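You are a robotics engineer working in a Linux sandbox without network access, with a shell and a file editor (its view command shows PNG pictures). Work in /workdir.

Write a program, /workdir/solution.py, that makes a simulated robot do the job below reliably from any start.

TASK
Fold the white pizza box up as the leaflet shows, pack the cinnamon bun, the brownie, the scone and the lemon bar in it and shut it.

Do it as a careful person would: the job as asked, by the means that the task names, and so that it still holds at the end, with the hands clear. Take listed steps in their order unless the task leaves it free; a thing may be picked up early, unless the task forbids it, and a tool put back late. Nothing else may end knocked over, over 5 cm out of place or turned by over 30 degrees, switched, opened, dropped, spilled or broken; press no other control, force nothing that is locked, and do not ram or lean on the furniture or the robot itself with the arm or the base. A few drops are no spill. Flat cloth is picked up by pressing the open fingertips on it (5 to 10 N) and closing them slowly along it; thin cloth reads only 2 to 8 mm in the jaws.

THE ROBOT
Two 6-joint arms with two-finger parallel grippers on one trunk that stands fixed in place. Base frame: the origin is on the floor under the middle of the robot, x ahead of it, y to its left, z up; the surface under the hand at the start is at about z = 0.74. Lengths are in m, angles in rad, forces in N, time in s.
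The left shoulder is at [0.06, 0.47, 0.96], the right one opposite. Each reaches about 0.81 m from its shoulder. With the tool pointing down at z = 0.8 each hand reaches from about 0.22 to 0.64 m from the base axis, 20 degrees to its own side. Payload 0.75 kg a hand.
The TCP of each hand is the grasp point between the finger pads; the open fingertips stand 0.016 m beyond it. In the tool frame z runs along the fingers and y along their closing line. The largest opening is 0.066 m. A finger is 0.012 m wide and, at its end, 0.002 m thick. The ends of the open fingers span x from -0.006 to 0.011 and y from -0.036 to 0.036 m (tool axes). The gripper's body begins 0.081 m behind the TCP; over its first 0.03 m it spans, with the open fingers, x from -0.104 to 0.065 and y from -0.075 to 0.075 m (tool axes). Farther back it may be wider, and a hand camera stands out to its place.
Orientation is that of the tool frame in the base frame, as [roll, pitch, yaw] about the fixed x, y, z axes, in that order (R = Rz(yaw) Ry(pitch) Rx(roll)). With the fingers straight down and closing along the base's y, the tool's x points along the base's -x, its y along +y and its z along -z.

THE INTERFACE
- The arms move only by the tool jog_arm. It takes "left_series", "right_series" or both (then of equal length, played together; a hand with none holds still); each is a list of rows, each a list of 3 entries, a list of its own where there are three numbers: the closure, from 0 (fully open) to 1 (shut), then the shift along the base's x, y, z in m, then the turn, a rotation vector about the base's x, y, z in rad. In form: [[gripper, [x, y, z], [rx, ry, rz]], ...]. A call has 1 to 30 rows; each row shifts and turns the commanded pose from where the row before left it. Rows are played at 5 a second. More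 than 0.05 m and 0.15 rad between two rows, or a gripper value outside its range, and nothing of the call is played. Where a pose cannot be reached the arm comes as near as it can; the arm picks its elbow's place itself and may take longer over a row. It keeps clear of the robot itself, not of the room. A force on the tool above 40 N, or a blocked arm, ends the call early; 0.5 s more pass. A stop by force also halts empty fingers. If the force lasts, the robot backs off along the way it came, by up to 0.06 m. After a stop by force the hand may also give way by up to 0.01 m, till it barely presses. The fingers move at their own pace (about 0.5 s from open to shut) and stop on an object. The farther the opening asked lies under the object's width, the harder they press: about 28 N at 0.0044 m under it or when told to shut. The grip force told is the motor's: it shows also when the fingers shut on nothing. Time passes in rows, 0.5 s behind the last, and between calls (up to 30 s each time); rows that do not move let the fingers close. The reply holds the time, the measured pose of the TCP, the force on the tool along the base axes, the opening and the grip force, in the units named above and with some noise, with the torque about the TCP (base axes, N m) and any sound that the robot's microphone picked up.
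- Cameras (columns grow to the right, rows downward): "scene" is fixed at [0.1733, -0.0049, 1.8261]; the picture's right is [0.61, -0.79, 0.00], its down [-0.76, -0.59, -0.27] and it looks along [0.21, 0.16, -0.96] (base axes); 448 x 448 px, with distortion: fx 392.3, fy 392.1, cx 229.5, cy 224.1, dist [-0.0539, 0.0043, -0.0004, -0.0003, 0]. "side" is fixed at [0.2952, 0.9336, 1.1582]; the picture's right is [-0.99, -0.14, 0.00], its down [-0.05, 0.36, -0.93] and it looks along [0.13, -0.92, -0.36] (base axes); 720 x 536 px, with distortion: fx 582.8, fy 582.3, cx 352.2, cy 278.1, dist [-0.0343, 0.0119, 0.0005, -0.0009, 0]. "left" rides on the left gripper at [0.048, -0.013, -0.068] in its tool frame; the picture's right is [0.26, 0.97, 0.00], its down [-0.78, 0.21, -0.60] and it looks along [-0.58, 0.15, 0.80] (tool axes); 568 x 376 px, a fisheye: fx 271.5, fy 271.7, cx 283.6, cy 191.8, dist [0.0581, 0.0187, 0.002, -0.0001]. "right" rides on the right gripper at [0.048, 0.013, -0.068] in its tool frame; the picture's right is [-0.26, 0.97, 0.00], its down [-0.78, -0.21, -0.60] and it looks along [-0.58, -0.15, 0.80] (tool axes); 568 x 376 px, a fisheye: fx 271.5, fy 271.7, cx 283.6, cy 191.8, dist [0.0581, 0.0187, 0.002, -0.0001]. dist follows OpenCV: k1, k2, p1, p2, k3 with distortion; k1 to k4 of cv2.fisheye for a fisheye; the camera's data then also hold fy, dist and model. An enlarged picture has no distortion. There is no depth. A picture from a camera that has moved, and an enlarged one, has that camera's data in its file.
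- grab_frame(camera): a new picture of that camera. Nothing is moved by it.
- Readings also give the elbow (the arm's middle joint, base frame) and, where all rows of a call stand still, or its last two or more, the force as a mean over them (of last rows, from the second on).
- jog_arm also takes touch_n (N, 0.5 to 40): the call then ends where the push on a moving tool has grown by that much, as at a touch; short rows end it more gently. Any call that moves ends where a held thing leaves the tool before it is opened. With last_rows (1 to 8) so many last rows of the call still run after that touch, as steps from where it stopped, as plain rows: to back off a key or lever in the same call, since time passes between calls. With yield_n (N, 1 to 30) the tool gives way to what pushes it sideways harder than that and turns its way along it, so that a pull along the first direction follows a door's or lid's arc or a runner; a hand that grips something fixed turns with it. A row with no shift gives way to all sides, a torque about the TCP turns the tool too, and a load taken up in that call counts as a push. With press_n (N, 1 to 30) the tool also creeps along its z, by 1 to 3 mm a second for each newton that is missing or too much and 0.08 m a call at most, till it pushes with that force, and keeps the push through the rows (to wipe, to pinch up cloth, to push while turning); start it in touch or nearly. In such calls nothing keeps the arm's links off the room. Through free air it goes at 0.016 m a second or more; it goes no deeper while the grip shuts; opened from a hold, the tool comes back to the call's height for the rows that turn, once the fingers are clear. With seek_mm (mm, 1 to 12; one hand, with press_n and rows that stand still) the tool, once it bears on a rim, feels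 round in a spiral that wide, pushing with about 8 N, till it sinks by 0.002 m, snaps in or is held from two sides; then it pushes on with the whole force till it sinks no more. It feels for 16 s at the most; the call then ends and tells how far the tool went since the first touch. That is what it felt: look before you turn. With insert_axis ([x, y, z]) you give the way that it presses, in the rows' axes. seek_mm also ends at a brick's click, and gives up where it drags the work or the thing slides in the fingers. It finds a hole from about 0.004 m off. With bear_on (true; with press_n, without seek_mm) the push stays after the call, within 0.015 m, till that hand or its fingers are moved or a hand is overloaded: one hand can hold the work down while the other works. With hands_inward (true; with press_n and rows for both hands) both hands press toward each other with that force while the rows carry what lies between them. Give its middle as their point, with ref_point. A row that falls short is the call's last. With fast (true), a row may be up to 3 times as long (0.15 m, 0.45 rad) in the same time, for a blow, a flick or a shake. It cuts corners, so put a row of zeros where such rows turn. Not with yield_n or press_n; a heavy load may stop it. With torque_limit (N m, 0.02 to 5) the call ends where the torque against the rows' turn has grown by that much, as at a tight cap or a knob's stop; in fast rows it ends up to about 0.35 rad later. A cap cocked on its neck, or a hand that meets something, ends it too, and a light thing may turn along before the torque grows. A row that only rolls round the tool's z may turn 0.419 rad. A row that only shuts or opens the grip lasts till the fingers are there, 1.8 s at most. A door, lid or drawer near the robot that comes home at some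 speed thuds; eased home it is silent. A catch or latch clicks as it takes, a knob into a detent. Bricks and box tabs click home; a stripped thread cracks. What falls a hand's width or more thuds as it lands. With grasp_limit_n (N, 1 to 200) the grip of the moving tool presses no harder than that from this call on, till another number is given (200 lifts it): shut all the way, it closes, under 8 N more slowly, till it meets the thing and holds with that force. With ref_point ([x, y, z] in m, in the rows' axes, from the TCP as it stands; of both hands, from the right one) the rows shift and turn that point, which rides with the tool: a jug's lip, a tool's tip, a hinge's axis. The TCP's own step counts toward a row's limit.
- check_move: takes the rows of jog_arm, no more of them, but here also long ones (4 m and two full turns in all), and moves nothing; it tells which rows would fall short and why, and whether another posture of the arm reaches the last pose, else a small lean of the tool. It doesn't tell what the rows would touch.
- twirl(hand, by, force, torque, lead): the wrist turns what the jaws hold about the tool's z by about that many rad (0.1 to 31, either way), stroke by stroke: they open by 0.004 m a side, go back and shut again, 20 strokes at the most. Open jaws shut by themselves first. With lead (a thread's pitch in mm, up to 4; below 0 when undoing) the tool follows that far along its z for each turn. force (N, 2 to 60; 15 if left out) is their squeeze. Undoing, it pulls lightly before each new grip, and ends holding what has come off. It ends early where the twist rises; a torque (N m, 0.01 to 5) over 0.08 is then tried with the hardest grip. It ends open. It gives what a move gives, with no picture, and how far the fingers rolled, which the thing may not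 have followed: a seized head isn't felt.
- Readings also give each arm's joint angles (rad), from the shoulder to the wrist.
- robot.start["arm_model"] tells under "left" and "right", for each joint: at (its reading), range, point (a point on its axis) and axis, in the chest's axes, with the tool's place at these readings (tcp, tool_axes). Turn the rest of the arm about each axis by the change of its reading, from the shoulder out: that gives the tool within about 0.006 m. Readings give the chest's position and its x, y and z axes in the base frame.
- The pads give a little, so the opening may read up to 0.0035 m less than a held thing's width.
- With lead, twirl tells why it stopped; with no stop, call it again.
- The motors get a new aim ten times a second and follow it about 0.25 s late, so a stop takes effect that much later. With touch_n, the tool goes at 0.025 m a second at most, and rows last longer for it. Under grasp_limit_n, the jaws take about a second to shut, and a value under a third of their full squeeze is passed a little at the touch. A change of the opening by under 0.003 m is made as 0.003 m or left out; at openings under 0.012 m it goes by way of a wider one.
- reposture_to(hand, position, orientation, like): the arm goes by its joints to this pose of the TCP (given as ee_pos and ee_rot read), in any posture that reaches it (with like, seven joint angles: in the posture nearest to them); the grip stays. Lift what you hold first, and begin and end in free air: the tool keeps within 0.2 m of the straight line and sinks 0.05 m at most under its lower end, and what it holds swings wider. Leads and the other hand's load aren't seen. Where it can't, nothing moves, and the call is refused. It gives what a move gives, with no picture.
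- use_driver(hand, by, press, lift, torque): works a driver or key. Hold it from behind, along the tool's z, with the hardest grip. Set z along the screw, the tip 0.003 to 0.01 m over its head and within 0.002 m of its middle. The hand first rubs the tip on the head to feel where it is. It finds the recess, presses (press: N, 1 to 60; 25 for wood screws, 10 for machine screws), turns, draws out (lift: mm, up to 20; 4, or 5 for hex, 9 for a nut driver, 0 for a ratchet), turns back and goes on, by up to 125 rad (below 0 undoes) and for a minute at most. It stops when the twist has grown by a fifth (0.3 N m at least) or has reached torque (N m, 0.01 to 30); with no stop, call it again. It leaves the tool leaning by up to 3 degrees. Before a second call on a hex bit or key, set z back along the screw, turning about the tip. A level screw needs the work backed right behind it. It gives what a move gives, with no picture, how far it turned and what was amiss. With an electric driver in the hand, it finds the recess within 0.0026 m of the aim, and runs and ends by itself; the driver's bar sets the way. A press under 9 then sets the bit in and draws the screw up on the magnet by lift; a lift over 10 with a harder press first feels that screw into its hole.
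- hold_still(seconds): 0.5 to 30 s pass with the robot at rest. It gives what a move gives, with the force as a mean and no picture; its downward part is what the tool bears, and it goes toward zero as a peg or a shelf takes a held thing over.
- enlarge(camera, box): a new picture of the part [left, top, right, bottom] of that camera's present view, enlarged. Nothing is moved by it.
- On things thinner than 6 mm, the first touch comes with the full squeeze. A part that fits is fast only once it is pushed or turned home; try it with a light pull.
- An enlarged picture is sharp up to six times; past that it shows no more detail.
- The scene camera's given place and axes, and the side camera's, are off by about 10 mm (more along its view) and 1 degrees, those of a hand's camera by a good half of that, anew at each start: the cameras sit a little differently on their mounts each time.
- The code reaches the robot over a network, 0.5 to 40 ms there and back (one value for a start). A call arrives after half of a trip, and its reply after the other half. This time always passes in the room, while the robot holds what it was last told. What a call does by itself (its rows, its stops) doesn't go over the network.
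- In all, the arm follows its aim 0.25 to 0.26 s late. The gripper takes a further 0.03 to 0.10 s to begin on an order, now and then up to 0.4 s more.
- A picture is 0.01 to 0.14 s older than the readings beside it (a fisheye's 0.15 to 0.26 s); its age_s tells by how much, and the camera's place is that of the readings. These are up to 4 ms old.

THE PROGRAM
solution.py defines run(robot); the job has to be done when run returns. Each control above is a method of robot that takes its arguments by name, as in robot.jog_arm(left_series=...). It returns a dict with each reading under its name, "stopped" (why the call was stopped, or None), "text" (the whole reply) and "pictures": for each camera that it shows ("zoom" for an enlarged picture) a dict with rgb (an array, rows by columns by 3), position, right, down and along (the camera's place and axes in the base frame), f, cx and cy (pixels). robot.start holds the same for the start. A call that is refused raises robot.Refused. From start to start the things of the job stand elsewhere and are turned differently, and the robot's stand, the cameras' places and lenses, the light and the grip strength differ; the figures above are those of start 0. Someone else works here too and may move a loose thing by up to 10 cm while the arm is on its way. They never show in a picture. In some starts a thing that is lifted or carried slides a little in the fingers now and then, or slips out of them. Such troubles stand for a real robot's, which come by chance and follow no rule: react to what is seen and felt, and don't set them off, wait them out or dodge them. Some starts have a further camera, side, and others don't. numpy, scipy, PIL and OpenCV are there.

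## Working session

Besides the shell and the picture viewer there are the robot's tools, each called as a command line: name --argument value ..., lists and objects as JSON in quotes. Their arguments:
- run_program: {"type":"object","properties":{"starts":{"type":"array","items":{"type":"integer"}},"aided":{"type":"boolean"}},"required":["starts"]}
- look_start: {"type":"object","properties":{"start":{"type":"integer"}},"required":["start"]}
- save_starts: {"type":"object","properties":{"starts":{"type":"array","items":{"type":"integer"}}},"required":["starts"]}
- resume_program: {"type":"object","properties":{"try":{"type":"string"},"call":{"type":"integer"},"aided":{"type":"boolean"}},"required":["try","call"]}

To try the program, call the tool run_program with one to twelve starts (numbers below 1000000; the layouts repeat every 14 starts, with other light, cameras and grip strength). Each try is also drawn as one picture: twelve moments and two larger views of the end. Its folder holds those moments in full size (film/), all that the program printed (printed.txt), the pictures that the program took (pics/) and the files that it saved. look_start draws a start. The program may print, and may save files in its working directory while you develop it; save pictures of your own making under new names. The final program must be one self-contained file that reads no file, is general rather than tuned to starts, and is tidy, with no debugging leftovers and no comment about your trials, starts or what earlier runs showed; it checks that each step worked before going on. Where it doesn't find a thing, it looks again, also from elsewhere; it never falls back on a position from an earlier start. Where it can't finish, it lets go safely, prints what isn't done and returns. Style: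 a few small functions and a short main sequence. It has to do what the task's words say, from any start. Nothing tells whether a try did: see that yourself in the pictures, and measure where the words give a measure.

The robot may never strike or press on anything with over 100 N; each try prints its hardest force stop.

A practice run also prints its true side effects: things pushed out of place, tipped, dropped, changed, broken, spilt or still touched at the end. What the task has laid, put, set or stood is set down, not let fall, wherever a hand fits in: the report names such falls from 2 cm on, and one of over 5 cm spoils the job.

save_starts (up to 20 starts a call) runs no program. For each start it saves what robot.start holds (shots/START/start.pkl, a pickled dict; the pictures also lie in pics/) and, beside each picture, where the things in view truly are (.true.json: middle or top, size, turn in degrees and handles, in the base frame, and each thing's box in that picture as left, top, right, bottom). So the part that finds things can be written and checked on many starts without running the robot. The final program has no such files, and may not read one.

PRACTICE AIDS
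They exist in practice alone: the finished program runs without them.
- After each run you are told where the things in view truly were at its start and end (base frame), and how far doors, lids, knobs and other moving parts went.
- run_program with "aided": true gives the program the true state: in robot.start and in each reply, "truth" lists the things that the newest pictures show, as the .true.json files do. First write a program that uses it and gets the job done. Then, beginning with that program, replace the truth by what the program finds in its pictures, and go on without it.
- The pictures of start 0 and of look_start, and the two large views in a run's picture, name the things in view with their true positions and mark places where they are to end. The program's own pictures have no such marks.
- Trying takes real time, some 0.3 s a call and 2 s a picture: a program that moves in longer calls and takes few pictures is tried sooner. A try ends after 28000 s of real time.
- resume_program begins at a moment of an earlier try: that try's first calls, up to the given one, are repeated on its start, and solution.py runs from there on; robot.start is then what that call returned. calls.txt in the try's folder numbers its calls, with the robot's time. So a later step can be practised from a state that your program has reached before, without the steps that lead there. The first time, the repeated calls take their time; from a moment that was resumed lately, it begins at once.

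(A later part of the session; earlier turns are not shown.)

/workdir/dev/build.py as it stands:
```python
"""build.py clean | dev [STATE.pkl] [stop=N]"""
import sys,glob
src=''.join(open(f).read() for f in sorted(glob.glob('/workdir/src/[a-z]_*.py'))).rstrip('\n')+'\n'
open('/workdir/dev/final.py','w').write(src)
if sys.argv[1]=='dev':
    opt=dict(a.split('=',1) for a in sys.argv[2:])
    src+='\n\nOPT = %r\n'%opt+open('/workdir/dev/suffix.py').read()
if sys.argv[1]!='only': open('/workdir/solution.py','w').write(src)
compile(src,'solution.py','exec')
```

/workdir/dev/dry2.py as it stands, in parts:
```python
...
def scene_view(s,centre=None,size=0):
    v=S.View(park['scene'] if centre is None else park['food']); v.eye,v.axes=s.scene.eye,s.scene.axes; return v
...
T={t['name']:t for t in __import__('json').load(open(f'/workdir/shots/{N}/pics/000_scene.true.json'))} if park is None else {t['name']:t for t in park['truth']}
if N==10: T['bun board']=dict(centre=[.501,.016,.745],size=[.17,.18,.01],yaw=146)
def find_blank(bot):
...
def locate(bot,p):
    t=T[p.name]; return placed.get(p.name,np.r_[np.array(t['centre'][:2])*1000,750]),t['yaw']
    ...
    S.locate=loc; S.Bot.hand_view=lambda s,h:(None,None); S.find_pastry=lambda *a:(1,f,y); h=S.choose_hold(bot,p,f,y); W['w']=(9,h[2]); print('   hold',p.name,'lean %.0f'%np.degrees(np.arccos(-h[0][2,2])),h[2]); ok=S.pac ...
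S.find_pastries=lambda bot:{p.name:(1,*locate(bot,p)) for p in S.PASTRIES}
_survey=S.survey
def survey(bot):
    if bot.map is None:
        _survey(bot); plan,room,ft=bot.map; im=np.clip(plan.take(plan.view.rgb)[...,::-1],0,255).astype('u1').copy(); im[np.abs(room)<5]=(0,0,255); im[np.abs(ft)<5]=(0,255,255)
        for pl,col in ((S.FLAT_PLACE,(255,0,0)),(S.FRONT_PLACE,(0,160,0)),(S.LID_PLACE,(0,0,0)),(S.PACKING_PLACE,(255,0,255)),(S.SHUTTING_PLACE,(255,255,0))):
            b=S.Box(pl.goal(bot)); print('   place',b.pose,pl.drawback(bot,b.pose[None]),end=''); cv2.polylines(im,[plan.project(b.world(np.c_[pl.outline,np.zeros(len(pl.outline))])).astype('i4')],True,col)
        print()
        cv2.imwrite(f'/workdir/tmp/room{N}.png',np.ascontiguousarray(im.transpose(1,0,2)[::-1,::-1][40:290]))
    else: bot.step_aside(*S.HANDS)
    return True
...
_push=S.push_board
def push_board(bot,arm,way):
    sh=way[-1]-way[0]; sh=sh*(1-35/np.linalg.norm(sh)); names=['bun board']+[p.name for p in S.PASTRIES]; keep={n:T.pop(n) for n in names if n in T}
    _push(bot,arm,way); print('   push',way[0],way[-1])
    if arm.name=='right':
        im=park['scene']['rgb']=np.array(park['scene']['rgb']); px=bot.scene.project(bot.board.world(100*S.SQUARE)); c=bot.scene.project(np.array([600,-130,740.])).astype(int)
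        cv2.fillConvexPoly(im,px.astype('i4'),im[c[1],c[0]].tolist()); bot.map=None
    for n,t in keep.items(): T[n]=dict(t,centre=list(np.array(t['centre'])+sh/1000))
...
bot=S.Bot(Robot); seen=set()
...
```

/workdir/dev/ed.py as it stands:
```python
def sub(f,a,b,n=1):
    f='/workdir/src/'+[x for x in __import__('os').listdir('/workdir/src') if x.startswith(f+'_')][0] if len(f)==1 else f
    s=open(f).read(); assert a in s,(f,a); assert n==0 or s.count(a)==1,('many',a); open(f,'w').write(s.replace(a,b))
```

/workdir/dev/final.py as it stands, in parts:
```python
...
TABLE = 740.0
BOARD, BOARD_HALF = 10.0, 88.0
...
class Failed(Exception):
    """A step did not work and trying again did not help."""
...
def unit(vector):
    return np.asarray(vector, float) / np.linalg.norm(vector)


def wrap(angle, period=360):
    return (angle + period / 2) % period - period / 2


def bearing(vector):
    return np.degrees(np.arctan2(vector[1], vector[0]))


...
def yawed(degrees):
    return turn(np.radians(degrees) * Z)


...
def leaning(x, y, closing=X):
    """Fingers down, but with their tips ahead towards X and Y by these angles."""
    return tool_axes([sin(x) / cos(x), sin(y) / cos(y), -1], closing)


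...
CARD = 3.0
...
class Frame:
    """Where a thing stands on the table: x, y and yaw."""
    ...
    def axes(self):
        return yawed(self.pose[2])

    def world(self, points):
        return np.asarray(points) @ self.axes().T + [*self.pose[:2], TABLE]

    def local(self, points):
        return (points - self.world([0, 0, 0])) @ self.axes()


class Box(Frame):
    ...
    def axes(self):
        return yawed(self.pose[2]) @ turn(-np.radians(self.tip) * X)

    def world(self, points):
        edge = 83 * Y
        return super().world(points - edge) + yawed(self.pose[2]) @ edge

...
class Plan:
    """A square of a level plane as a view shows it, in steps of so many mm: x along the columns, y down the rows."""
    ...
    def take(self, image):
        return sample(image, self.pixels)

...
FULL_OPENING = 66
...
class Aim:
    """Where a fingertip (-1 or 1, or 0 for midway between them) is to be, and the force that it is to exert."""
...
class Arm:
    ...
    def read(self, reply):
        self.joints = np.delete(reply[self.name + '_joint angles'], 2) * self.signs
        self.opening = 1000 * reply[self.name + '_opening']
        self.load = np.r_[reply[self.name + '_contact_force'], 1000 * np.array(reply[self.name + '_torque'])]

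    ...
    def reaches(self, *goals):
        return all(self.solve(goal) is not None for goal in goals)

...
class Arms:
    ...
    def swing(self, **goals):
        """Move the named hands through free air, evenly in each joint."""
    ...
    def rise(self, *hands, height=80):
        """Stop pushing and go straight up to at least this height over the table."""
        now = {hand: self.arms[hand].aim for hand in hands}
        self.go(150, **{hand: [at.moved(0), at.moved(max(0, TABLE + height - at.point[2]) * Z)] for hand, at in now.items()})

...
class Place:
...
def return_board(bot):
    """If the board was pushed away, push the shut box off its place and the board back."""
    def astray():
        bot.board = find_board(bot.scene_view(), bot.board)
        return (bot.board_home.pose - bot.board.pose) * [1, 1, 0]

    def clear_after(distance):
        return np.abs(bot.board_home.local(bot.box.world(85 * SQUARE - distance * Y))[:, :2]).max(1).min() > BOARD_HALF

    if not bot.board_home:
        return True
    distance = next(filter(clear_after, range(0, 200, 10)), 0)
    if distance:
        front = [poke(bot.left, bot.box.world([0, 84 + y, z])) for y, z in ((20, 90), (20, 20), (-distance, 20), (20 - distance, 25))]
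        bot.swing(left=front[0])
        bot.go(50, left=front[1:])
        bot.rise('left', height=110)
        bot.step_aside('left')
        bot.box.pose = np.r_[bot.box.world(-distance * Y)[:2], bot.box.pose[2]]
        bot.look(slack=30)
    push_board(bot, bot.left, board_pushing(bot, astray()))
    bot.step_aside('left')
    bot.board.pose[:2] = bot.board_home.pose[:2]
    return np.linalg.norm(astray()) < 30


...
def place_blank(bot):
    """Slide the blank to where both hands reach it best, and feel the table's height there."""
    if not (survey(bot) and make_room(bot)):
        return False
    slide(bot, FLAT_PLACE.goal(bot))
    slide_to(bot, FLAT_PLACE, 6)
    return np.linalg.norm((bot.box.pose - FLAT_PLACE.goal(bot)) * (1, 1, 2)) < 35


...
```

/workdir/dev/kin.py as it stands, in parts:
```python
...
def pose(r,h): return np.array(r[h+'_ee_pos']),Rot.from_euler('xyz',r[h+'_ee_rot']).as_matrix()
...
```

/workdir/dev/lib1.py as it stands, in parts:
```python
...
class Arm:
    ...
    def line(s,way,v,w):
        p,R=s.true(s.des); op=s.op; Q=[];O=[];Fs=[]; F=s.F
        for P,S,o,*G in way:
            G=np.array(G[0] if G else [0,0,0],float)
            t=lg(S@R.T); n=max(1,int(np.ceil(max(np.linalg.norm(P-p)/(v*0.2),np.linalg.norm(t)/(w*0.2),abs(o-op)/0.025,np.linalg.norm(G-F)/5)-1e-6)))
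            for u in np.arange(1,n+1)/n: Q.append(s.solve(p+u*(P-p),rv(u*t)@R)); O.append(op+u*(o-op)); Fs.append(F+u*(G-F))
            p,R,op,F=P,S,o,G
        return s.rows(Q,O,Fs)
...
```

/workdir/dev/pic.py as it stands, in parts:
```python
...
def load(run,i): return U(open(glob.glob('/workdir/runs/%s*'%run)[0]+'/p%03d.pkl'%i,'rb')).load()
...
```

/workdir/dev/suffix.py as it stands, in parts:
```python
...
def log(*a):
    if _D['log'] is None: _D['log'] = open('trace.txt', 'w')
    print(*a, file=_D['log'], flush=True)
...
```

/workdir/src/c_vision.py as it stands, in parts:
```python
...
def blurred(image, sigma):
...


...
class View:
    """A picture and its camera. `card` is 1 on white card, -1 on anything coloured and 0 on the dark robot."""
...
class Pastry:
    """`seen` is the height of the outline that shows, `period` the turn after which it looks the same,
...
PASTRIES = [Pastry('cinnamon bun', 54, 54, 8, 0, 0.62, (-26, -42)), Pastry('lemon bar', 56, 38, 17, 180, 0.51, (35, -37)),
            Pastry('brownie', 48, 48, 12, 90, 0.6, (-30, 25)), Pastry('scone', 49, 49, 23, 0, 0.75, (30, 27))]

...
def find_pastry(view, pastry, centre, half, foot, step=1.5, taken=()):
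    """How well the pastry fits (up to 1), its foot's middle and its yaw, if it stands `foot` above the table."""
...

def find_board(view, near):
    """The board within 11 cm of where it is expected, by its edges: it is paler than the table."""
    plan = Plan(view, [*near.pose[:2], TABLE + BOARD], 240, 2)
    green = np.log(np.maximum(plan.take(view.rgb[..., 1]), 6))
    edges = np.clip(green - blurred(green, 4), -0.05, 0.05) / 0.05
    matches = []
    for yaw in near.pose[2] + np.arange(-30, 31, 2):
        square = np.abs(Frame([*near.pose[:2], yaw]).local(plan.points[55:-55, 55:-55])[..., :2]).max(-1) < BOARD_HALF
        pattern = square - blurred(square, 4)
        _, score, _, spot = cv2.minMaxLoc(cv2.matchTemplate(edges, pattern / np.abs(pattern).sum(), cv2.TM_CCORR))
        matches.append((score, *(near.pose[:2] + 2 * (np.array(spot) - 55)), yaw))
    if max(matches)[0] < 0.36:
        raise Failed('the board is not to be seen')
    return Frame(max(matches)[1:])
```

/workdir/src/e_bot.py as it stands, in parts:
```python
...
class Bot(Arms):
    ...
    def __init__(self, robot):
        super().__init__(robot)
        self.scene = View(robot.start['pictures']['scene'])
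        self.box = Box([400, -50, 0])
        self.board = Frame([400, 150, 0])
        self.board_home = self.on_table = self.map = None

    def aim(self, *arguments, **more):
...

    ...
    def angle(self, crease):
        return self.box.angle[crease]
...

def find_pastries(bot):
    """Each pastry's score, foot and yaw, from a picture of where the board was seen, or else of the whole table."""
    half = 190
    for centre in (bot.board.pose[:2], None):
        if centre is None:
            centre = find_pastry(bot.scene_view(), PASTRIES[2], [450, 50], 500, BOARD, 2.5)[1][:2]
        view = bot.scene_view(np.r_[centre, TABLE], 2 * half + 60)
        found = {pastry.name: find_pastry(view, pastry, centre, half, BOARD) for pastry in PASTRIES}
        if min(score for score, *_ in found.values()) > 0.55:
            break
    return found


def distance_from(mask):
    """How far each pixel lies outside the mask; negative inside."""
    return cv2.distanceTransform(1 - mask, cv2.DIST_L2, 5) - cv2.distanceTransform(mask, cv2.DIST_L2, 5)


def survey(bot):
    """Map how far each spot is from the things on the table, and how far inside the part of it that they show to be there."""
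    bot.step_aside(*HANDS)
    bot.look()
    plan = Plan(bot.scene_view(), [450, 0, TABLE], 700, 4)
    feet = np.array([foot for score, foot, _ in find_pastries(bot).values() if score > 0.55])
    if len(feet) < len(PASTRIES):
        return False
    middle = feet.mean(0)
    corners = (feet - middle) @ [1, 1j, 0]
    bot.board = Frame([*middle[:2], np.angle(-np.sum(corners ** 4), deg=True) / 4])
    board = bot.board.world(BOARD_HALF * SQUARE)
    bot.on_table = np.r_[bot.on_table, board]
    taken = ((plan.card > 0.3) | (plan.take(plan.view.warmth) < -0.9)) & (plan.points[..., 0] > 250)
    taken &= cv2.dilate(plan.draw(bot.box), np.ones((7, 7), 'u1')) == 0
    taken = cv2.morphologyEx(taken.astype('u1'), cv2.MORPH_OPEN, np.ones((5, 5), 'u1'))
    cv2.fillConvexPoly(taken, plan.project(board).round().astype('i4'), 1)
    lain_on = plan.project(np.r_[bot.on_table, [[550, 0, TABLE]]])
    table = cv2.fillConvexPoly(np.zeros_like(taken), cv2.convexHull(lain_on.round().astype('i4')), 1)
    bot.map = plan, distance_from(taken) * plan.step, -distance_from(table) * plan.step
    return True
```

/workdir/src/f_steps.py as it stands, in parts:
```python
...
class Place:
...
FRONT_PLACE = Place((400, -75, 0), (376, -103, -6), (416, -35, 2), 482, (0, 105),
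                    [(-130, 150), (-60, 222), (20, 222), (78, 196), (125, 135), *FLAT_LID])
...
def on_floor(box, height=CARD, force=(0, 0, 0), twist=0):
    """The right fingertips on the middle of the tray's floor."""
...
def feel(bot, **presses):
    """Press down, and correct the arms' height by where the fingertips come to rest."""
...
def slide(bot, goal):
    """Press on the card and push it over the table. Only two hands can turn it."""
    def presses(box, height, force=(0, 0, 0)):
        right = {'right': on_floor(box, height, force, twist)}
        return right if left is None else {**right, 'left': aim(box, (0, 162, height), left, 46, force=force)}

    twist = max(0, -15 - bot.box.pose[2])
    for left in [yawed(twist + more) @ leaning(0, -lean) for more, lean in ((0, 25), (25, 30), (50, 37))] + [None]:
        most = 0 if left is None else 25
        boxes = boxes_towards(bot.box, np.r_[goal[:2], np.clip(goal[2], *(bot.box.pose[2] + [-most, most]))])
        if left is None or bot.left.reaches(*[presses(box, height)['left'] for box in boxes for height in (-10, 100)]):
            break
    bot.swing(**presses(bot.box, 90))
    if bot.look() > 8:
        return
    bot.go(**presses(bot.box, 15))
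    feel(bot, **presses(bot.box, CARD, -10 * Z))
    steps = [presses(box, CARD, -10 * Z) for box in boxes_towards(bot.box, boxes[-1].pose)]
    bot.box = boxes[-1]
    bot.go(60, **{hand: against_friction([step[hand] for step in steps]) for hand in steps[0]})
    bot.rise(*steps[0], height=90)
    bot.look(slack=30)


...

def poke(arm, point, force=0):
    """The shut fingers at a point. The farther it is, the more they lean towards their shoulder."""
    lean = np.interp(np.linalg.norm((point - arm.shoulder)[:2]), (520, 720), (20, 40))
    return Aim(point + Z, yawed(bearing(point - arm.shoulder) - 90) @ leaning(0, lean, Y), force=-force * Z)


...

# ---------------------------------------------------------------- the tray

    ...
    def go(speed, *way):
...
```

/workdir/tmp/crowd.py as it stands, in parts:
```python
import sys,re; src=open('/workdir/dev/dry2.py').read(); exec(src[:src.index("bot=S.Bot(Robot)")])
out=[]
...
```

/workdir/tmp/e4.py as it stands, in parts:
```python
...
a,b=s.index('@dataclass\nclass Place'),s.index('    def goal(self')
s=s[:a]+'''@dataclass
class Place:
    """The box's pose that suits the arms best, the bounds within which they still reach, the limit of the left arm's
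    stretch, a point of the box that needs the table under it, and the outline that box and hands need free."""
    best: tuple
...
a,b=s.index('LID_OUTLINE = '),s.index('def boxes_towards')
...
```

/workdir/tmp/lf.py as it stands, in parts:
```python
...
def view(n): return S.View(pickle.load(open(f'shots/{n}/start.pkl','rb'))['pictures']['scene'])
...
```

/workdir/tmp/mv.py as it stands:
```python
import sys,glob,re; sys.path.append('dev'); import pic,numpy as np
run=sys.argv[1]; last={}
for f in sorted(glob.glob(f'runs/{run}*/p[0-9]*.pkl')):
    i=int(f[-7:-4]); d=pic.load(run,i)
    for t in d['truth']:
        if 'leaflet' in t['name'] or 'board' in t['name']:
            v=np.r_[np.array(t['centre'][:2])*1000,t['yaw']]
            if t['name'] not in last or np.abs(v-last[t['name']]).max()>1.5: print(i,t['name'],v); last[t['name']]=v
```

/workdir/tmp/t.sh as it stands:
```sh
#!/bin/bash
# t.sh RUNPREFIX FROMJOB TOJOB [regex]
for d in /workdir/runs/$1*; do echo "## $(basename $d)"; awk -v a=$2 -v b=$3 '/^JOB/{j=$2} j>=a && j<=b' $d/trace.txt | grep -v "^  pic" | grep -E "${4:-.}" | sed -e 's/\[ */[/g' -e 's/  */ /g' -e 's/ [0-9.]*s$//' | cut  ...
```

View /workdir/tmp/m.png

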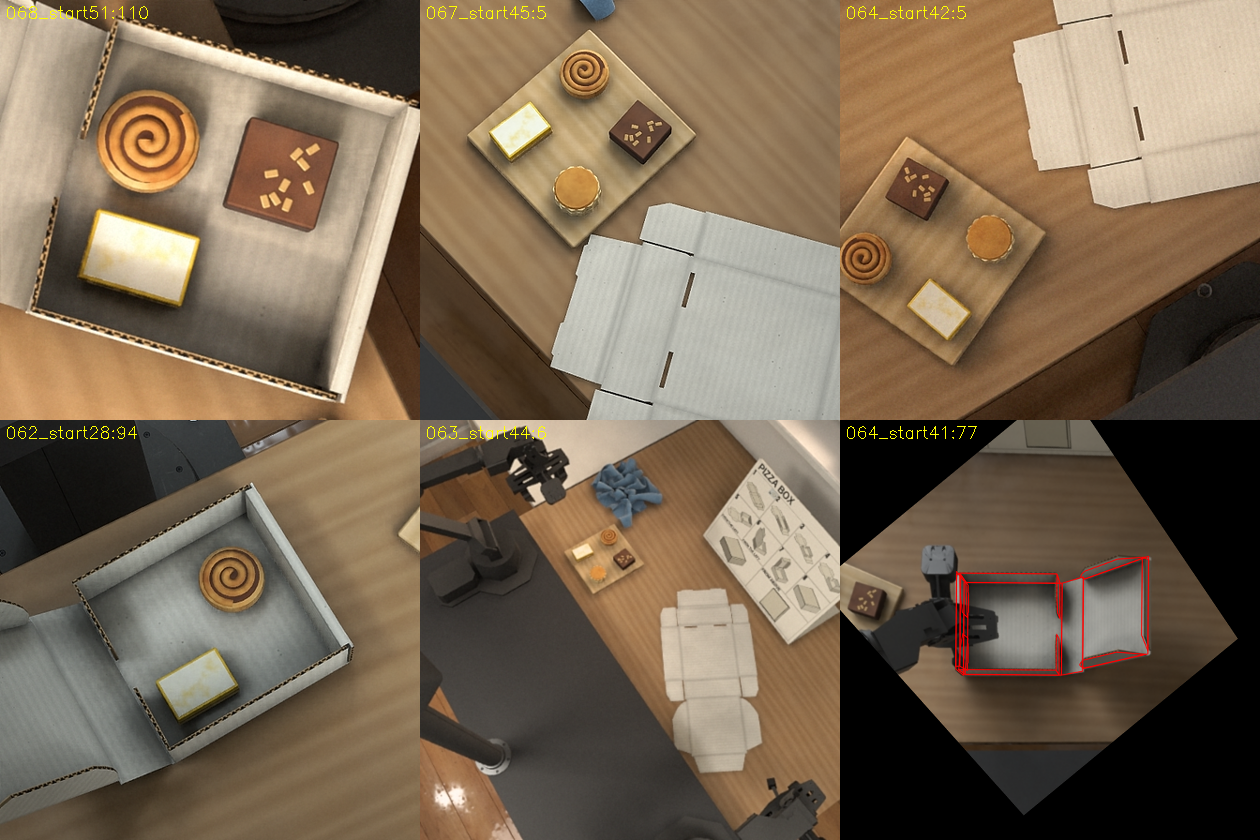

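```bash
cd /workdir && python3 - <<'EOF'
import sys; sys.path.append('/workdir/dev')
from ed import sub
sub('c','''    grain = blurred(np.abs(blurred(green, 1 / step) - blurred(green, 3 / step)), 5 / step)
    core = np.ones((int(20 / step),) * 2, 'u1')

    def stands_out(image):
        return (blurred(image, 7 / step) - blurred(image, 35 / step)) / 0.08

    def below_rim(image):
        return cv2.dilate(image, np.ones((int(50 / step),) * 2, 'u1')) - blurred(image, 7 / step)

    image, *signs = {
        'cinnamon bun': (yellow, stands_out(yellow), cv2.erode(grain, core) / 0.015 - 1, 4 - below_rim(red) / 0.17),
        'scone': (yellow, stands_out(yellow), 2 - grain / 0.015, blurred(grain, 14 / step) / (grain + 0.002) - 1),
        'brownie': (cocoa, stands_out(cocoa) * 1.5),
        'lemon bar': (np.minimum(yellow, np.median(yellow) + 0.4), below_rim(yellow) / 0.3)}[pastry.name]
    likeness = np.min(signs, 0)
''','''    grain = blurred(np.abs(blurred(green, 1 / step) - blurred(green, 3 / step)), 6 / step) / 0.015
    grain_all_over = cv2.erode(grain, np.ones((int(20 / step),) * 2, 'u1'))
    rimmed = (cv2.dilate(yellow, np.ones((int(50 / step),) * 2, 'u1')) - blurred(yellow, 7 / step)) / 0.3

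    def stands_out(image):
        return (blurred(image, 7 / step) - blurred(image, 35 / step)) / 0.06

    image, likeness = {'cinnamon bun': (yellow, np.minimum(stands_out(yellow), grain_all_over - 1)),
                       'scone': (yellow, np.minimum(stands_out(yellow), 2 - grain)),
                       'brownie': (cocoa, stands_out(cocoa) * 1.1),
                       'lemon bar': (np.minimum(yellow, np.median(yellow) + 0.4), rimmed)}[pastry.name]
''')
EOF
python3 dev/build.py only; python3 tmp/bs4.py cinn scone; python3 tmp/bs2.py | tail -5
cat > tmp/wide.py <<'EOF'
import sys,glob,re,pickle; sys.path.append('dev'); import pic,numpy as np,cv2, final as S
np.set_printoptions(linewidth=220,suppress=True,precision=0)
for tr in sorted(glob.glob('runs/06[2-9]*/trace.txt')):
    run=tr.split('/')[1]; m=re.search(r'pic (\d+) call \d+ scene survey',open(tr).read())
    if not m: continue
    d=pic.load(run,int(m[1])); v=S.View(d['p']); v.eye,v.axes=d['scene']; T={t['name']:t for t in d['truth']}
    s,f,_=S.find_pastry(v,S.PASTRIES[2],[450,50],500,10,2.5); s2=S.find_pastry(v,S.PASTRIES[2],[450,50],500,10,2.5,taken=[f])[0]
    c=np.mean([1000*np.array(T[p.name]['centre'][:2]) for p in S.PASTRIES if p.name in T],0)
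    out=[]
    try:
        b=S.find_board(v,S.Frame([*(c+[15,-20]),T['brownie']['yaw']+12])); out=['board',b.pose[:2]-c,S.wrap(b.pose[2]-T['cinnamon bun']['yaw'],90)]
    except S.Failed: out=['NO BOARD']
    print(run,'%.2f next %.2f'%(s,s2),f[:2]-1000*np.array(T['brownie']['centre'][:2]),*out)
EOF
python3 tmp/wide.py
```

```text
('cinnamon bun', 'false', np.False_) 274 [(0.84, 'start51:110', 'brown'), (0.84, 'start44:91', 'brown'), (0.83, 'start53:97', 'brown'), (0.83, 'start49:96', 'brown'), (0.83, 'start35:99', 'brown'), (0.82, 'start52:153', 'brown'), (0.82, 'start48:107', 'brown')]
('cinnamon bun', 'false', np.True_) 4 [(0.68, 'start29:6'), (0.57, 'start41:6'), (0.56, 'start41:6'), (0.21, 'start44:6')]
('cinnamon bun', 'true', np.False_) 177 [(0.73, 'start38:8'), (0.78, 'start38:27'), (0.78, 'start38:29'), (0.78, 'start38:46'), (0.84, 'start36:102'), (0.84, 'start51:7'), (0.84, 'start51:94')]
('cinnamon bun', 'true', np.True_) 4 [(0.05, 'start44:6'), (0.36, 'start29:6'), (0.4, 'start41:6'), (0.4, 'start41:6')]
('scone', 'false', np.False_) 274 [(0.87, 'start45:5'), (0.82, 'start42:5'), (0.82, 'start42:5'), (0.65, 'start23:5'), (0.64, 'start28:94'), (0.64, 'start28:88'), (0.64, 'start28:86')]
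('scone', 'false', np.True_) 4 [(0.84, 'start44:6', 'cinna'), (0.74, 'start29:6'), (0.57, 'start41:6'), (0.56, 'start41:6')]
('scone', 'true', np.False_) 174 [(0.79, 'start38:5'), (0.91, 'start23:142'), (0.91, 'start42:109'), (0.91, 'start51:7'), (0.92, 'start41:100'), (0.92, 'start41:34'), (0.92, 'start41:73')]
('scone', 'true', np.True_) 4 [(0.91, 'start41:6'), (0.91, 'start41:6'), (0.93, 'start44:6'), (0.94, 'start29:6')]
067_start49 | cinna own 0.90 other 0.18 grain 0.123-0.168 | scone own 0.95 other 0.19 grain 0.007-0.010
068_start38 | cinna own 0.73 other 0.14 grain 0.164-0.174 | scone own 0.65 other 0.53 grain 0.009-0.010
068_start51 | cinna own 0.84 other 0.33 grain 0.155-0.200 | scone own 0.91 other 0.29 grain 0.008-0.011
068_start52 | cinna own 0.89 other 0.09 grain 0.158-0.191 | scone own 0.95 other 0.30 grain 0.008-0.010
068_start53 | cinna own 0.91 other 0.01 grain 0.154-0.180 | scone own 0.95 other 0.24 grain 0.008-0.010
062_start28 0.86 next 0.65 [  8. -16.] board [  9. -14.] -2.0
062_start29 0.87 next 0.59 [12.  8.] board [13.  6.] -2.0
062_start30 0.89 next 0.50 [-24.  -1.] board [-23.   2.] 0.0
062_start31 0.90 next 0.66 [16.  5.] board [21.  2.] -2.0
063_start32 0.90 next 0.56 [ 4. -8.] board [ 5. -6.] 0.0
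063_start33 0.89 next 0.53 [10.  8.] board [11. 12.] 0.0
063_start34 0.85 next 0.49 [-17.  -5.] board [-13.  -6.] 0.0
063_start35 0.88 next 0.54 [12.  0.] board [15.  0.] -2.0
063_start39 0.85 next 0.58 [-2.  2.] board [-3.  2.] 0.0
063_start41 0.86 next 0.51 [-28.   6.] board [-27.   6.] 0.0
063_start42 0.88 next 0.69 [ 15. -36.] board [ 17. -34.] 0.0
063_start44 0.85 next 0.48 [22. 16.] board [23. 18.] -2.0
064_start35 0.88 next 0.55 [12.  0.] board [15.  0.] -2.0
064_start41 0.86 next 0.51 [-28.   6.] board [-27.   6.] 0.0
064_start42 0.88 next 0.70 [ 15. -36.] board [ 17. -34.] 0.0
066_start22 0.90 next 0.63 [18. -2.] board [15. -2.] -2.0
066_start23 0.91 next 0.47 [ -8. -16.] board [ -9. -16.] 0.0
066_start26 0.83 next 0.49 [ 6. -8.] board [ 7. -8.] 0.0
067_start36 0.88 next 0.60 [-22. -12.] board [-23. -12.] 0.0
067_start45 0.91 next 0.66 [-18. -32.] board [-15. -30.] 0.0
067_start46 0.91 next 0.64 [10. -6.] board [11. -2.] 0.0
067_start47 0.86 next 0.75 [-10.  25.] board [-7. 30.] 0.0
067_start48 0.89 next 0.75 [ 23. -12.] board [ 21. -12.] -2.0
067_start49 0.83 next 0.58 [-8. -4.] board [-7. -4.] 0.0
068_start38 0.85 next 0.51 [-5. -8.] board [-5. -6.] 0.0
068_start51 0.80 next 0.62 [-14.   7.] board [-13.   8.] 0.0
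068_start52 0.89 next 0.57 [ -2. -16.] board [ -5. -16.] 0.0
068_start53 0.84 next 0.44 [-15.   8.] board [-17.   8.] 0.0
```

```bash
cd /workdir && cat > tmp/wide2.py <<'EOF'
import sys,glob,re,pickle,time; sys.path.append('dev'); import pic,numpy as np,cv2, final as S
from final import *
np.set_printoptions(linewidth=220,suppress=True,precision=0)
def fb(view, near):
    plan = Plan(view, [*near[:2], TABLE + BOARD], 300, 2)
    green = np.log(np.maximum(plan.take(view.rgb[..., 1]), 6))
    edges = np.clip(green - blurred(green, 4), -0.05, 0.05) / 0.05
    matches = []
    for yaw in range(0, 90, 2):
        square = np.abs(Frame([*near[:2], yaw]).local(plan.points[85:-85, 85:-85])[..., :2]).max(-1) < BOARD_HALF
        pattern = square - blurred(square, 4)
        _, score, _, spot = cv2.minMaxLoc(cv2.matchTemplate(edges, pattern / np.abs(pattern).sum(), cv2.TM_CCORR))
        matches.append((score, *(near[:2] + 2 * (np.array(spot) - 85)), yaw))
    return max(matches)
for tr in sorted(glob.glob('runs/06[2-9]*/trace.txt')):
    run=tr.split('/')[1]; m=re.search(r'pic (\d+) call \d+ scene survey',open(tr).read())
    if not m: continue
    d=pic.load(run,int(m[1])); v=S.View(d['p']); v.eye,v.axes=d['scene']; T={t['name']:t for t in d['truth']}
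    f=S.find_pastry(v,S.PASTRIES[2],[450,50],500,10,2.5)[1]; t=time.time(); b=fb(v,f); t=time.time()-t
    c=np.mean([1000*np.array(T[p.name]['centre'][:2]) for p in S.PASTRIES if p.name in T],0)
    o=[fb(v,np.array([x,y])) for x in (170,500,830) for y in (-350,0,350)]; o=[a for a in o if np.linalg.norm(np.array(a[1:3])-b[1:3])>150]
    print(run,'%.2f'%b[0],np.array(b[1:3])-c,'false %.2f'%max(o)[0],np.array(max(o)[1:]),'%.1fs'%t)
EOF
python3 tmp/wide2.py; tmp/t.sh 068_start52 24 25 | cut -c1-160; grep -n "board" runs/068_start52/printed.txt | tail -3; python3 tmp/mv.py 068_start52
```

```text
062_start28 0.50 [ 10. -15.] false 0.37 [ 572 -498   68] 0.1s
062_start29 0.54 [12.  6.] false 0.38 [ 766 -104   72] 0.1s
062_start30 0.51 [-22.   3.] false 0.38 [686  70  88] 0.1s
062_start31 0.47 [21.  2.] false 0.32 [ 848 -250   58] 0.1s
063_start32 0.52 [ 5. -8.] false 0.40 [750  50  12] 0.1s
063_start33 0.49 [12. 11.] false 0.30 [796 -16  84] 0.1s
063_start34 0.56 [-14.  -6.] false 0.36 [788 -56  74] 0.1s
063_start35 0.52 [15.  2.] false 0.38 [ 340 -516    0] 0.1s
063_start39 0.50 [-4.  4.] false 0.46 [732 -72  84] 0.1s
063_start41 0.52 [-26.   8.] false 0.45 [740 -56   0] 0.1s
063_start42 0.48 [ 18. -37.] false 0.44 [ 836 -112   60] 0.1s
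063_start44 0.52 [23. 16.] false 0.43 [722 -62  88] 0.1s
064_start35 0.52 [15.  2.] false 0.38 [ 340 -516    0] 0.1s
064_start41 0.52 [-26.   8.] false 0.45 [740 -56   0] 0.2s
064_start42 0.48 [ 18. -37.] false 0.44 [ 836 -112   60] 0.1s
066_start22 0.54 [14. -2.] false 0.41 [880 308  44] 0.1s
066_start23 0.57 [-10. -14.] false 0.45 [308 508  48] 0.1s
066_start26 0.52 [ 8. -8.] false 0.40 [866 372  46] 0.1s
067_start36 0.57 [-24. -10.] false 0.40 [826 316  46] 0.1s
067_start45 0.52 [-16. -30.] false 0.43 [ 720 -206   72] 0.1s
067_start46 0.50 [12. -5.] false 0.42 [  18 -430    2] 0.1s
067_start47 0.51 [-6. 29.] false 0.46 [ 762 -148   84] 0.1s
067_start48 0.57 [ 20. -11.] false 0.33 [880 136  74] 0.1s
067_start49 0.53 [-7. -5.] false 0.37 [ 746 -180    0] 0.1s
068_start38 0.53 [-4. -7.] false 0.40 [784 236  44] 0.1s
068_start51 0.53 [-12.   6.] false 0.41 [850 318  44] 0.1s
068_start52 0.53 [ -6. -15.] false 0.42 [478 374  40] 0.1s
068_start53 0.49 [-16.   8.] false 0.44 [720 -64  84] 0.1s
## 068_start52
JOB 24 put the board back call 655
c656 1189s return_board:1513 | l e[-2 0 0] F[3 -4 0] o0.0
c657 1194s return_board:1514 | l e[-1 0 -2] F[-5 7 4] o0.0
c658 1196s return_board:1515 | l e[0 -2 1] F[-1 0 3] o0.0
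c659 1200s return_board:1516 | l e[-1 0 2] F[-3 1 -2] o0.0
c660 1200s reposture:579 | l e[0 -1 0] F[0 -1 -2] o0.0
 L168 [391.4 -156.9 3.7] moved [6.7 0.4 7.5] mis 0.13 err [1.4 0.1 -0.3]
c663 1204s push_board:974 | l e[-1 -2 2] F[7 -2 -1] o0.0
c664 1206s push_board:975 | l e[0 -2 2] F[7 -3 -2] o0.0
c665 1206s feel:921 | l e[-5 0 -1] F[8 -3 -19] o0.0
c666 1207s feel:921 | l e[-5 0 0] F[13 -6 -20] o0.0
c667 1209s push_board:978 | l e[2 3 1] F[-8 4 3] o0.0
c668 1210s feel:921 | l e[2 6 1] F[-1 0 -14] o0.0
c669 1211s feel:921 | l e[2 6 0] F[-6 3 -3] o0.0
c670 1213s push_board:978 | l e[3 5 1] F[-7 4 3] o0.0
c671 1214s feel:921 | l e[3 6 2] F[2 -4 -17] o0.0
c672 1215s feel:921 | l e[1 7 -1] F[-4 2 -4] o0.0
c673 1217s push_board:978 | l e[7 7 3] F[0 -2 -2] o0.0
c674 1218s feel:921 | l e[6 9 1] F[-3 -3 -15] o0.0
c675 1220s push_board:978 | l e[7 5 3] F[5 -6 -3] o0.0
c676 1221s push_board:979 | l e[0 1 -2] F[-6 5 4] o0.0
c677 1222s push_board:980 | l e[1 0 1] F[1 1 4] o0.0
c678 1226s return_board:1520 | l e[1 0 0] F[-3 0 -2] o0.0
c679 1226s reposture:579 | l e[0 0 0] F[0 0 -2] o0.0
1 box leaflet [ 531. -487. -137.]
53 bun board [574. 139. 149.]
```

```bash
cd /workdir && cat > tmp/e1.py <<'EOF'
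import sys; sys.path.append('/workdir/dev')
from ed import sub
s=open('/workdir/src/c_vision.py').read(); a=s.index('def find_board'); 
s=s[:a]+'''def find_board(view, near):
    """The board within 11 cm of a point, by its edges: it is paler than the table."""
    plan = Plan(view, [*near[:2], TABLE + BOARD], 240, 2)
    green = np.log(np.maximum(plan.take(view.rgb[..., 1]), 6))
    edges = np.clip(green - blurred(green, 4), -0.05, 0.05) / 0.05
    matches = []
    for yaw in np.arange(0, 90, 1.5):
        square = np.abs(Frame([*near[:2], yaw]).local(plan.points[55:-55, 55:-55])[..., :2]).max(-1) < BOARD_HALF
        pattern = square - blurred(square, 4)
        _, score, _, spot = cv2.minMaxLoc(cv2.matchTemplate(edges, pattern / np.abs(pattern).sum(), cv2.TM_CCORR))
        matches.append((score, *(near[:2] + 2 * (np.array(spot) - 55)), yaw))
    if max(matches)[0] < 0.33:
        raise Failed('the board is not to be seen')
    return Frame(max(matches)[1:])

'''
open('/workdir/src/c_vision.py','w').write(s)
s=open('/workdir/src/e_bot.py').read(); a=s.index('def find_pastries'); b=s.index('def distance_from')
s=s[:a]+'''def find_pastries(bot, view):
    """The middle of the pastries. Look closely where the view seems to show one, till most of them are seen there."""
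    for first in PASTRIES[2:] + PASTRIES[:2]:
        centre = find_pastry(view, first, [450, 50], 500, BOARD, 2.5)[1]
        close = bot.scene_view(centre, 440)
        found = [find_pastry(close, pastry, centre, 150, BOARD) for pastry in PASTRIES]
        feet = [foot for score, foot, _ in found if score > 0.6]
        if len(feet) >= 3:
            return np.mean(feet, 0)
    raise Failed('the pastries are not to be seen')


'''+s[b:]
open('/workdir/src/e_bot.py','w').write(s)
sub('e','''    feet = np.array([foot for score, foot, _ in find_pastries(bot).values() if score > 0.55])
    if len(feet) < len(PASTRIES):
        return False
    middle = feet.mean(0)
    corners = (feet - middle) @ [1, 1j, 0]
    bot.board = Frame([*middle[:2], np.angle(-np.sum(corners ** 4), deg=True) / 4])
''','''    bot.board = find_board(plan.view, find_pastries(bot, plan.view))
''')
sub('e','''-distance_from(table) * plan.step
    return True
''','''-distance_from(table) * plan.step
''')
sub('e','''        self.board = Frame([400, 150, 0])
        self.board_home = self.on_table = self.map = None''','''        self.board = self.board_home = self.on_table = self.map = None''')
s=open('/workdir/src/f_steps.py').read(); a=s.index('def poke'); b=s.index('# ---------------------------------------------------------------- the tray')
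s=s[:a]+'''def poke(arm, point, force=0, along=None):
    """The shut fingers at a point, leaning towards their shoulder; or the open ones, side by side, to push along a line."""
    lean = np.interp(np.linalg.norm((point - arm.shoulder)[:2]), (520, 720), (20, 40))
    if along is None:
        return Aim(point + Z, yawed(bearing(point - arm.shoulder) - 90) @ leaning(0, lean, Y), force=-force * Z)
    return Aim(point + 2 * Z, yawed(bearing(along) - 90) @ leaning(0, lean), FULL_OPENING, force=-force * Z)


def board_pushing(bot, shift, gap):
    """The fingertips' way along the table that pushes the board by the middle of an edge."""
    along = unit(shift)
    edge = bot.board.world([0, 0, 0]) - along * BOARD_HALF / np.abs(along @ bot.board.axes()).max()
    return np.linspace(edge - gap * along, edge + shift, 6)


def push_board(bot, arm, way, along=None):
    """Go just over the table, and feel its height again after each stretch."""
    def at(point, height, force=0):
        return {arm.name: poke(arm, point + height * Z, force, along)}

    bot.swing(**at(way[0], 90))
    bot.go(**at(way[0], 15))
    for start, end in zip(way, way[1:]):
        feel(bot, **at(start, 0, 8))
        bot.go(40, **at(start, 2))
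        bot.go(40, **at(end, 2))
    bot.go(60, **at((way[-2] + way[-1]) / 2, 10))
    bot.rise(arm.name)


def make_room(bot):
    """If the board lies where the box's front has to be folded, push it away from the blank for the time being."""
    def in_the_way():
        return np.abs(bot.board.local(Frame(FRONT_PLACE.low).world([120, 135, 0]))[:2]).max() < 45

    sides = np.r_[bot.board.axes().T[:2], -bot.board.axes().T[:2]]
    away = sides[np.argmax(sides[:, :2] @ (bot.board.pose - bot.box.pose)[:2])]
    way = board_pushing(bot, 150 * away, 55)
    if not in_the_way() or not bot.right.reaches(poke(bot.right, way[-1], 0, away)):
        return True
    bot.board_home = bot.board_home or bot.board
    push_board(bot, bot.right, way, away)
    survey(bot)
    return not in_the_way()


'''+s[b:]
open('/workdir/src/f_steps.py','w').write(s)
sub('g','''find_board(bot.scene_view(), bot.board)''','''find_board(bot.scene_view(), bot.board.pose)''')
sub('g','''board_pushing(bot, astray()))''','''board_pushing(bot, astray(), 30))''')
sub('g','''    if not (survey(bot) and make_room(bot)):
        return False
''','''    survey(bot)
    if not make_room(bot):
        return False
''')
sub('f','''    def presses(box, height, force=(0, 0, 0)):
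        right = {'right': on_floor(box, height, force, twist)}
        return right if left is None else {**right, 'left': aim(box, (0, 162, height), left, 46, force=force)}
''','''    def presses(box, height, right_force=0, left_force=0):
        right = {'right': on_floor(box, height, -right_force * Z, twist)}
        return right if left is None else {**right, 'left': aim(box, (0, 162, height), left, 46, force=-left_force * Z)}
''')
sub('f','''    feel(bot, **presses(bot.box, CARD, -10 * Z))
    steps = [presses(box, CARD, -10 * Z) for box''','''    feel(bot, **presses(bot.box, CARD, 10, 10))
    steps = [presses(box, CARD, 10, 17) for box''')
sub('f','most = 0 if left is None else 25','most = 0 if left is None else 18')
sub('c',"Pastry('scone', 49, 49, 23, 0, 0.75,","Pastry('scone', 49, 49, 23, 0, 0.7,")
sub('/workdir/dev/dry2.py',"S.find_pastries=lambda bot:{p.name:(1,*locate(bot,p)) for p in S.PASTRIES}","S.find_pastries=lambda bot,view:None")
sub('/workdir/dev/dry2.py',"def push_board(bot,arm,way):\n    sh=way[-1]-way[0]; sh=sh*(1-35/np.linalg.norm(sh))","def push_board(bot,arm,way,along=None):\n    sh=way[-1]-way[0]; sh=sh*(1-(30 if along is None else 55)/np.linalg.norm(sh))")
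sub('/workdir/dev/dry2.py',"_push(bot,arm,way);","_push(bot,arm,way,along);")
sub('/workdir/dev/dry2.py',"if N==10: T['bun board']=dict(centre=[.501,.016,.745],size=[.17,.18,.01],yaw=146)","if 'bun board' not in T: T['bun board']=dict(centre=[*np.mean([T[p.name]['centre'][:2] for p in S.PASTRIES],0),.745],size=[.17,.18,.01],yaw=T['cinnamon bun']['yaw'])")
EOF
python3 tmp/e1.py && python3 dev/build.py only && python3 dev/dry2.py 10 v | cut -c1-200 | (head -16; tail -3)
```

```text
find the blank             True [ 370. -252.  -65.] 0s
   place [428. -80.  -4.] [41.6]   place [416. -47.  -6.] [61.1]   place [ 369. -102.  -13.] [81.4]   place [366. -36.   1.] [61.2]   place [366. -84.   6.] [53.6]
   push [ 421.3 -101.8  740. ] [535.9  68.2 740. ]
   place [400. -96.  -4.] [1.8]   place [392. -87.  -1.] [0.7]   place [389. -38. -13.] [2.3]   place [390.   4.  -1.] [0.3]   place [398. -24.  -4.] [2.1]
   slid to [400. -96. -65.]
   slid to [400. -96. -47.]
   slid to [400. -96. -29.]
   slid to [400. -96. -11.]
   slid to [400. -96.  -4.]
slide the blank into reach True [400. -96.  -4.] 78s 6:l:f+/cinna:913 9:l:f+/brown:940 11:l:f+/bun b:940 13:d405/table:976 l el0.85 p0.34 r-0.4..1.4 r el0.77 p0.38 r1.7..2.9
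   left 324/117 206/61 150/49 267/82 289/83 240/94 149/56 242/102 144/49 144/21
   right 158/25 148/23 205/58 160/51 142/63 161/24 146/48 264/104 252/104 212/54
calibrate the arms         True [400. -96.  -4.] 74s l el1.21 p0.74 r-1.7..2.0 r el1.16 p0.48 r-3.0..2.7
   slid to [400. -96.  -4.]
place the blank            True [400. -96.  -4.] 10s l el1.49 p0.67 r1.2..1.4 r el1.64 p0.64 r1.7..2.2
fold the near side wall    True [400. -96.  -4.] 32s 2:rail/platform:1078 l el1.13 p0.69 r1.2..1.4 r el1.65 p0.50 r1.7..2.8
```

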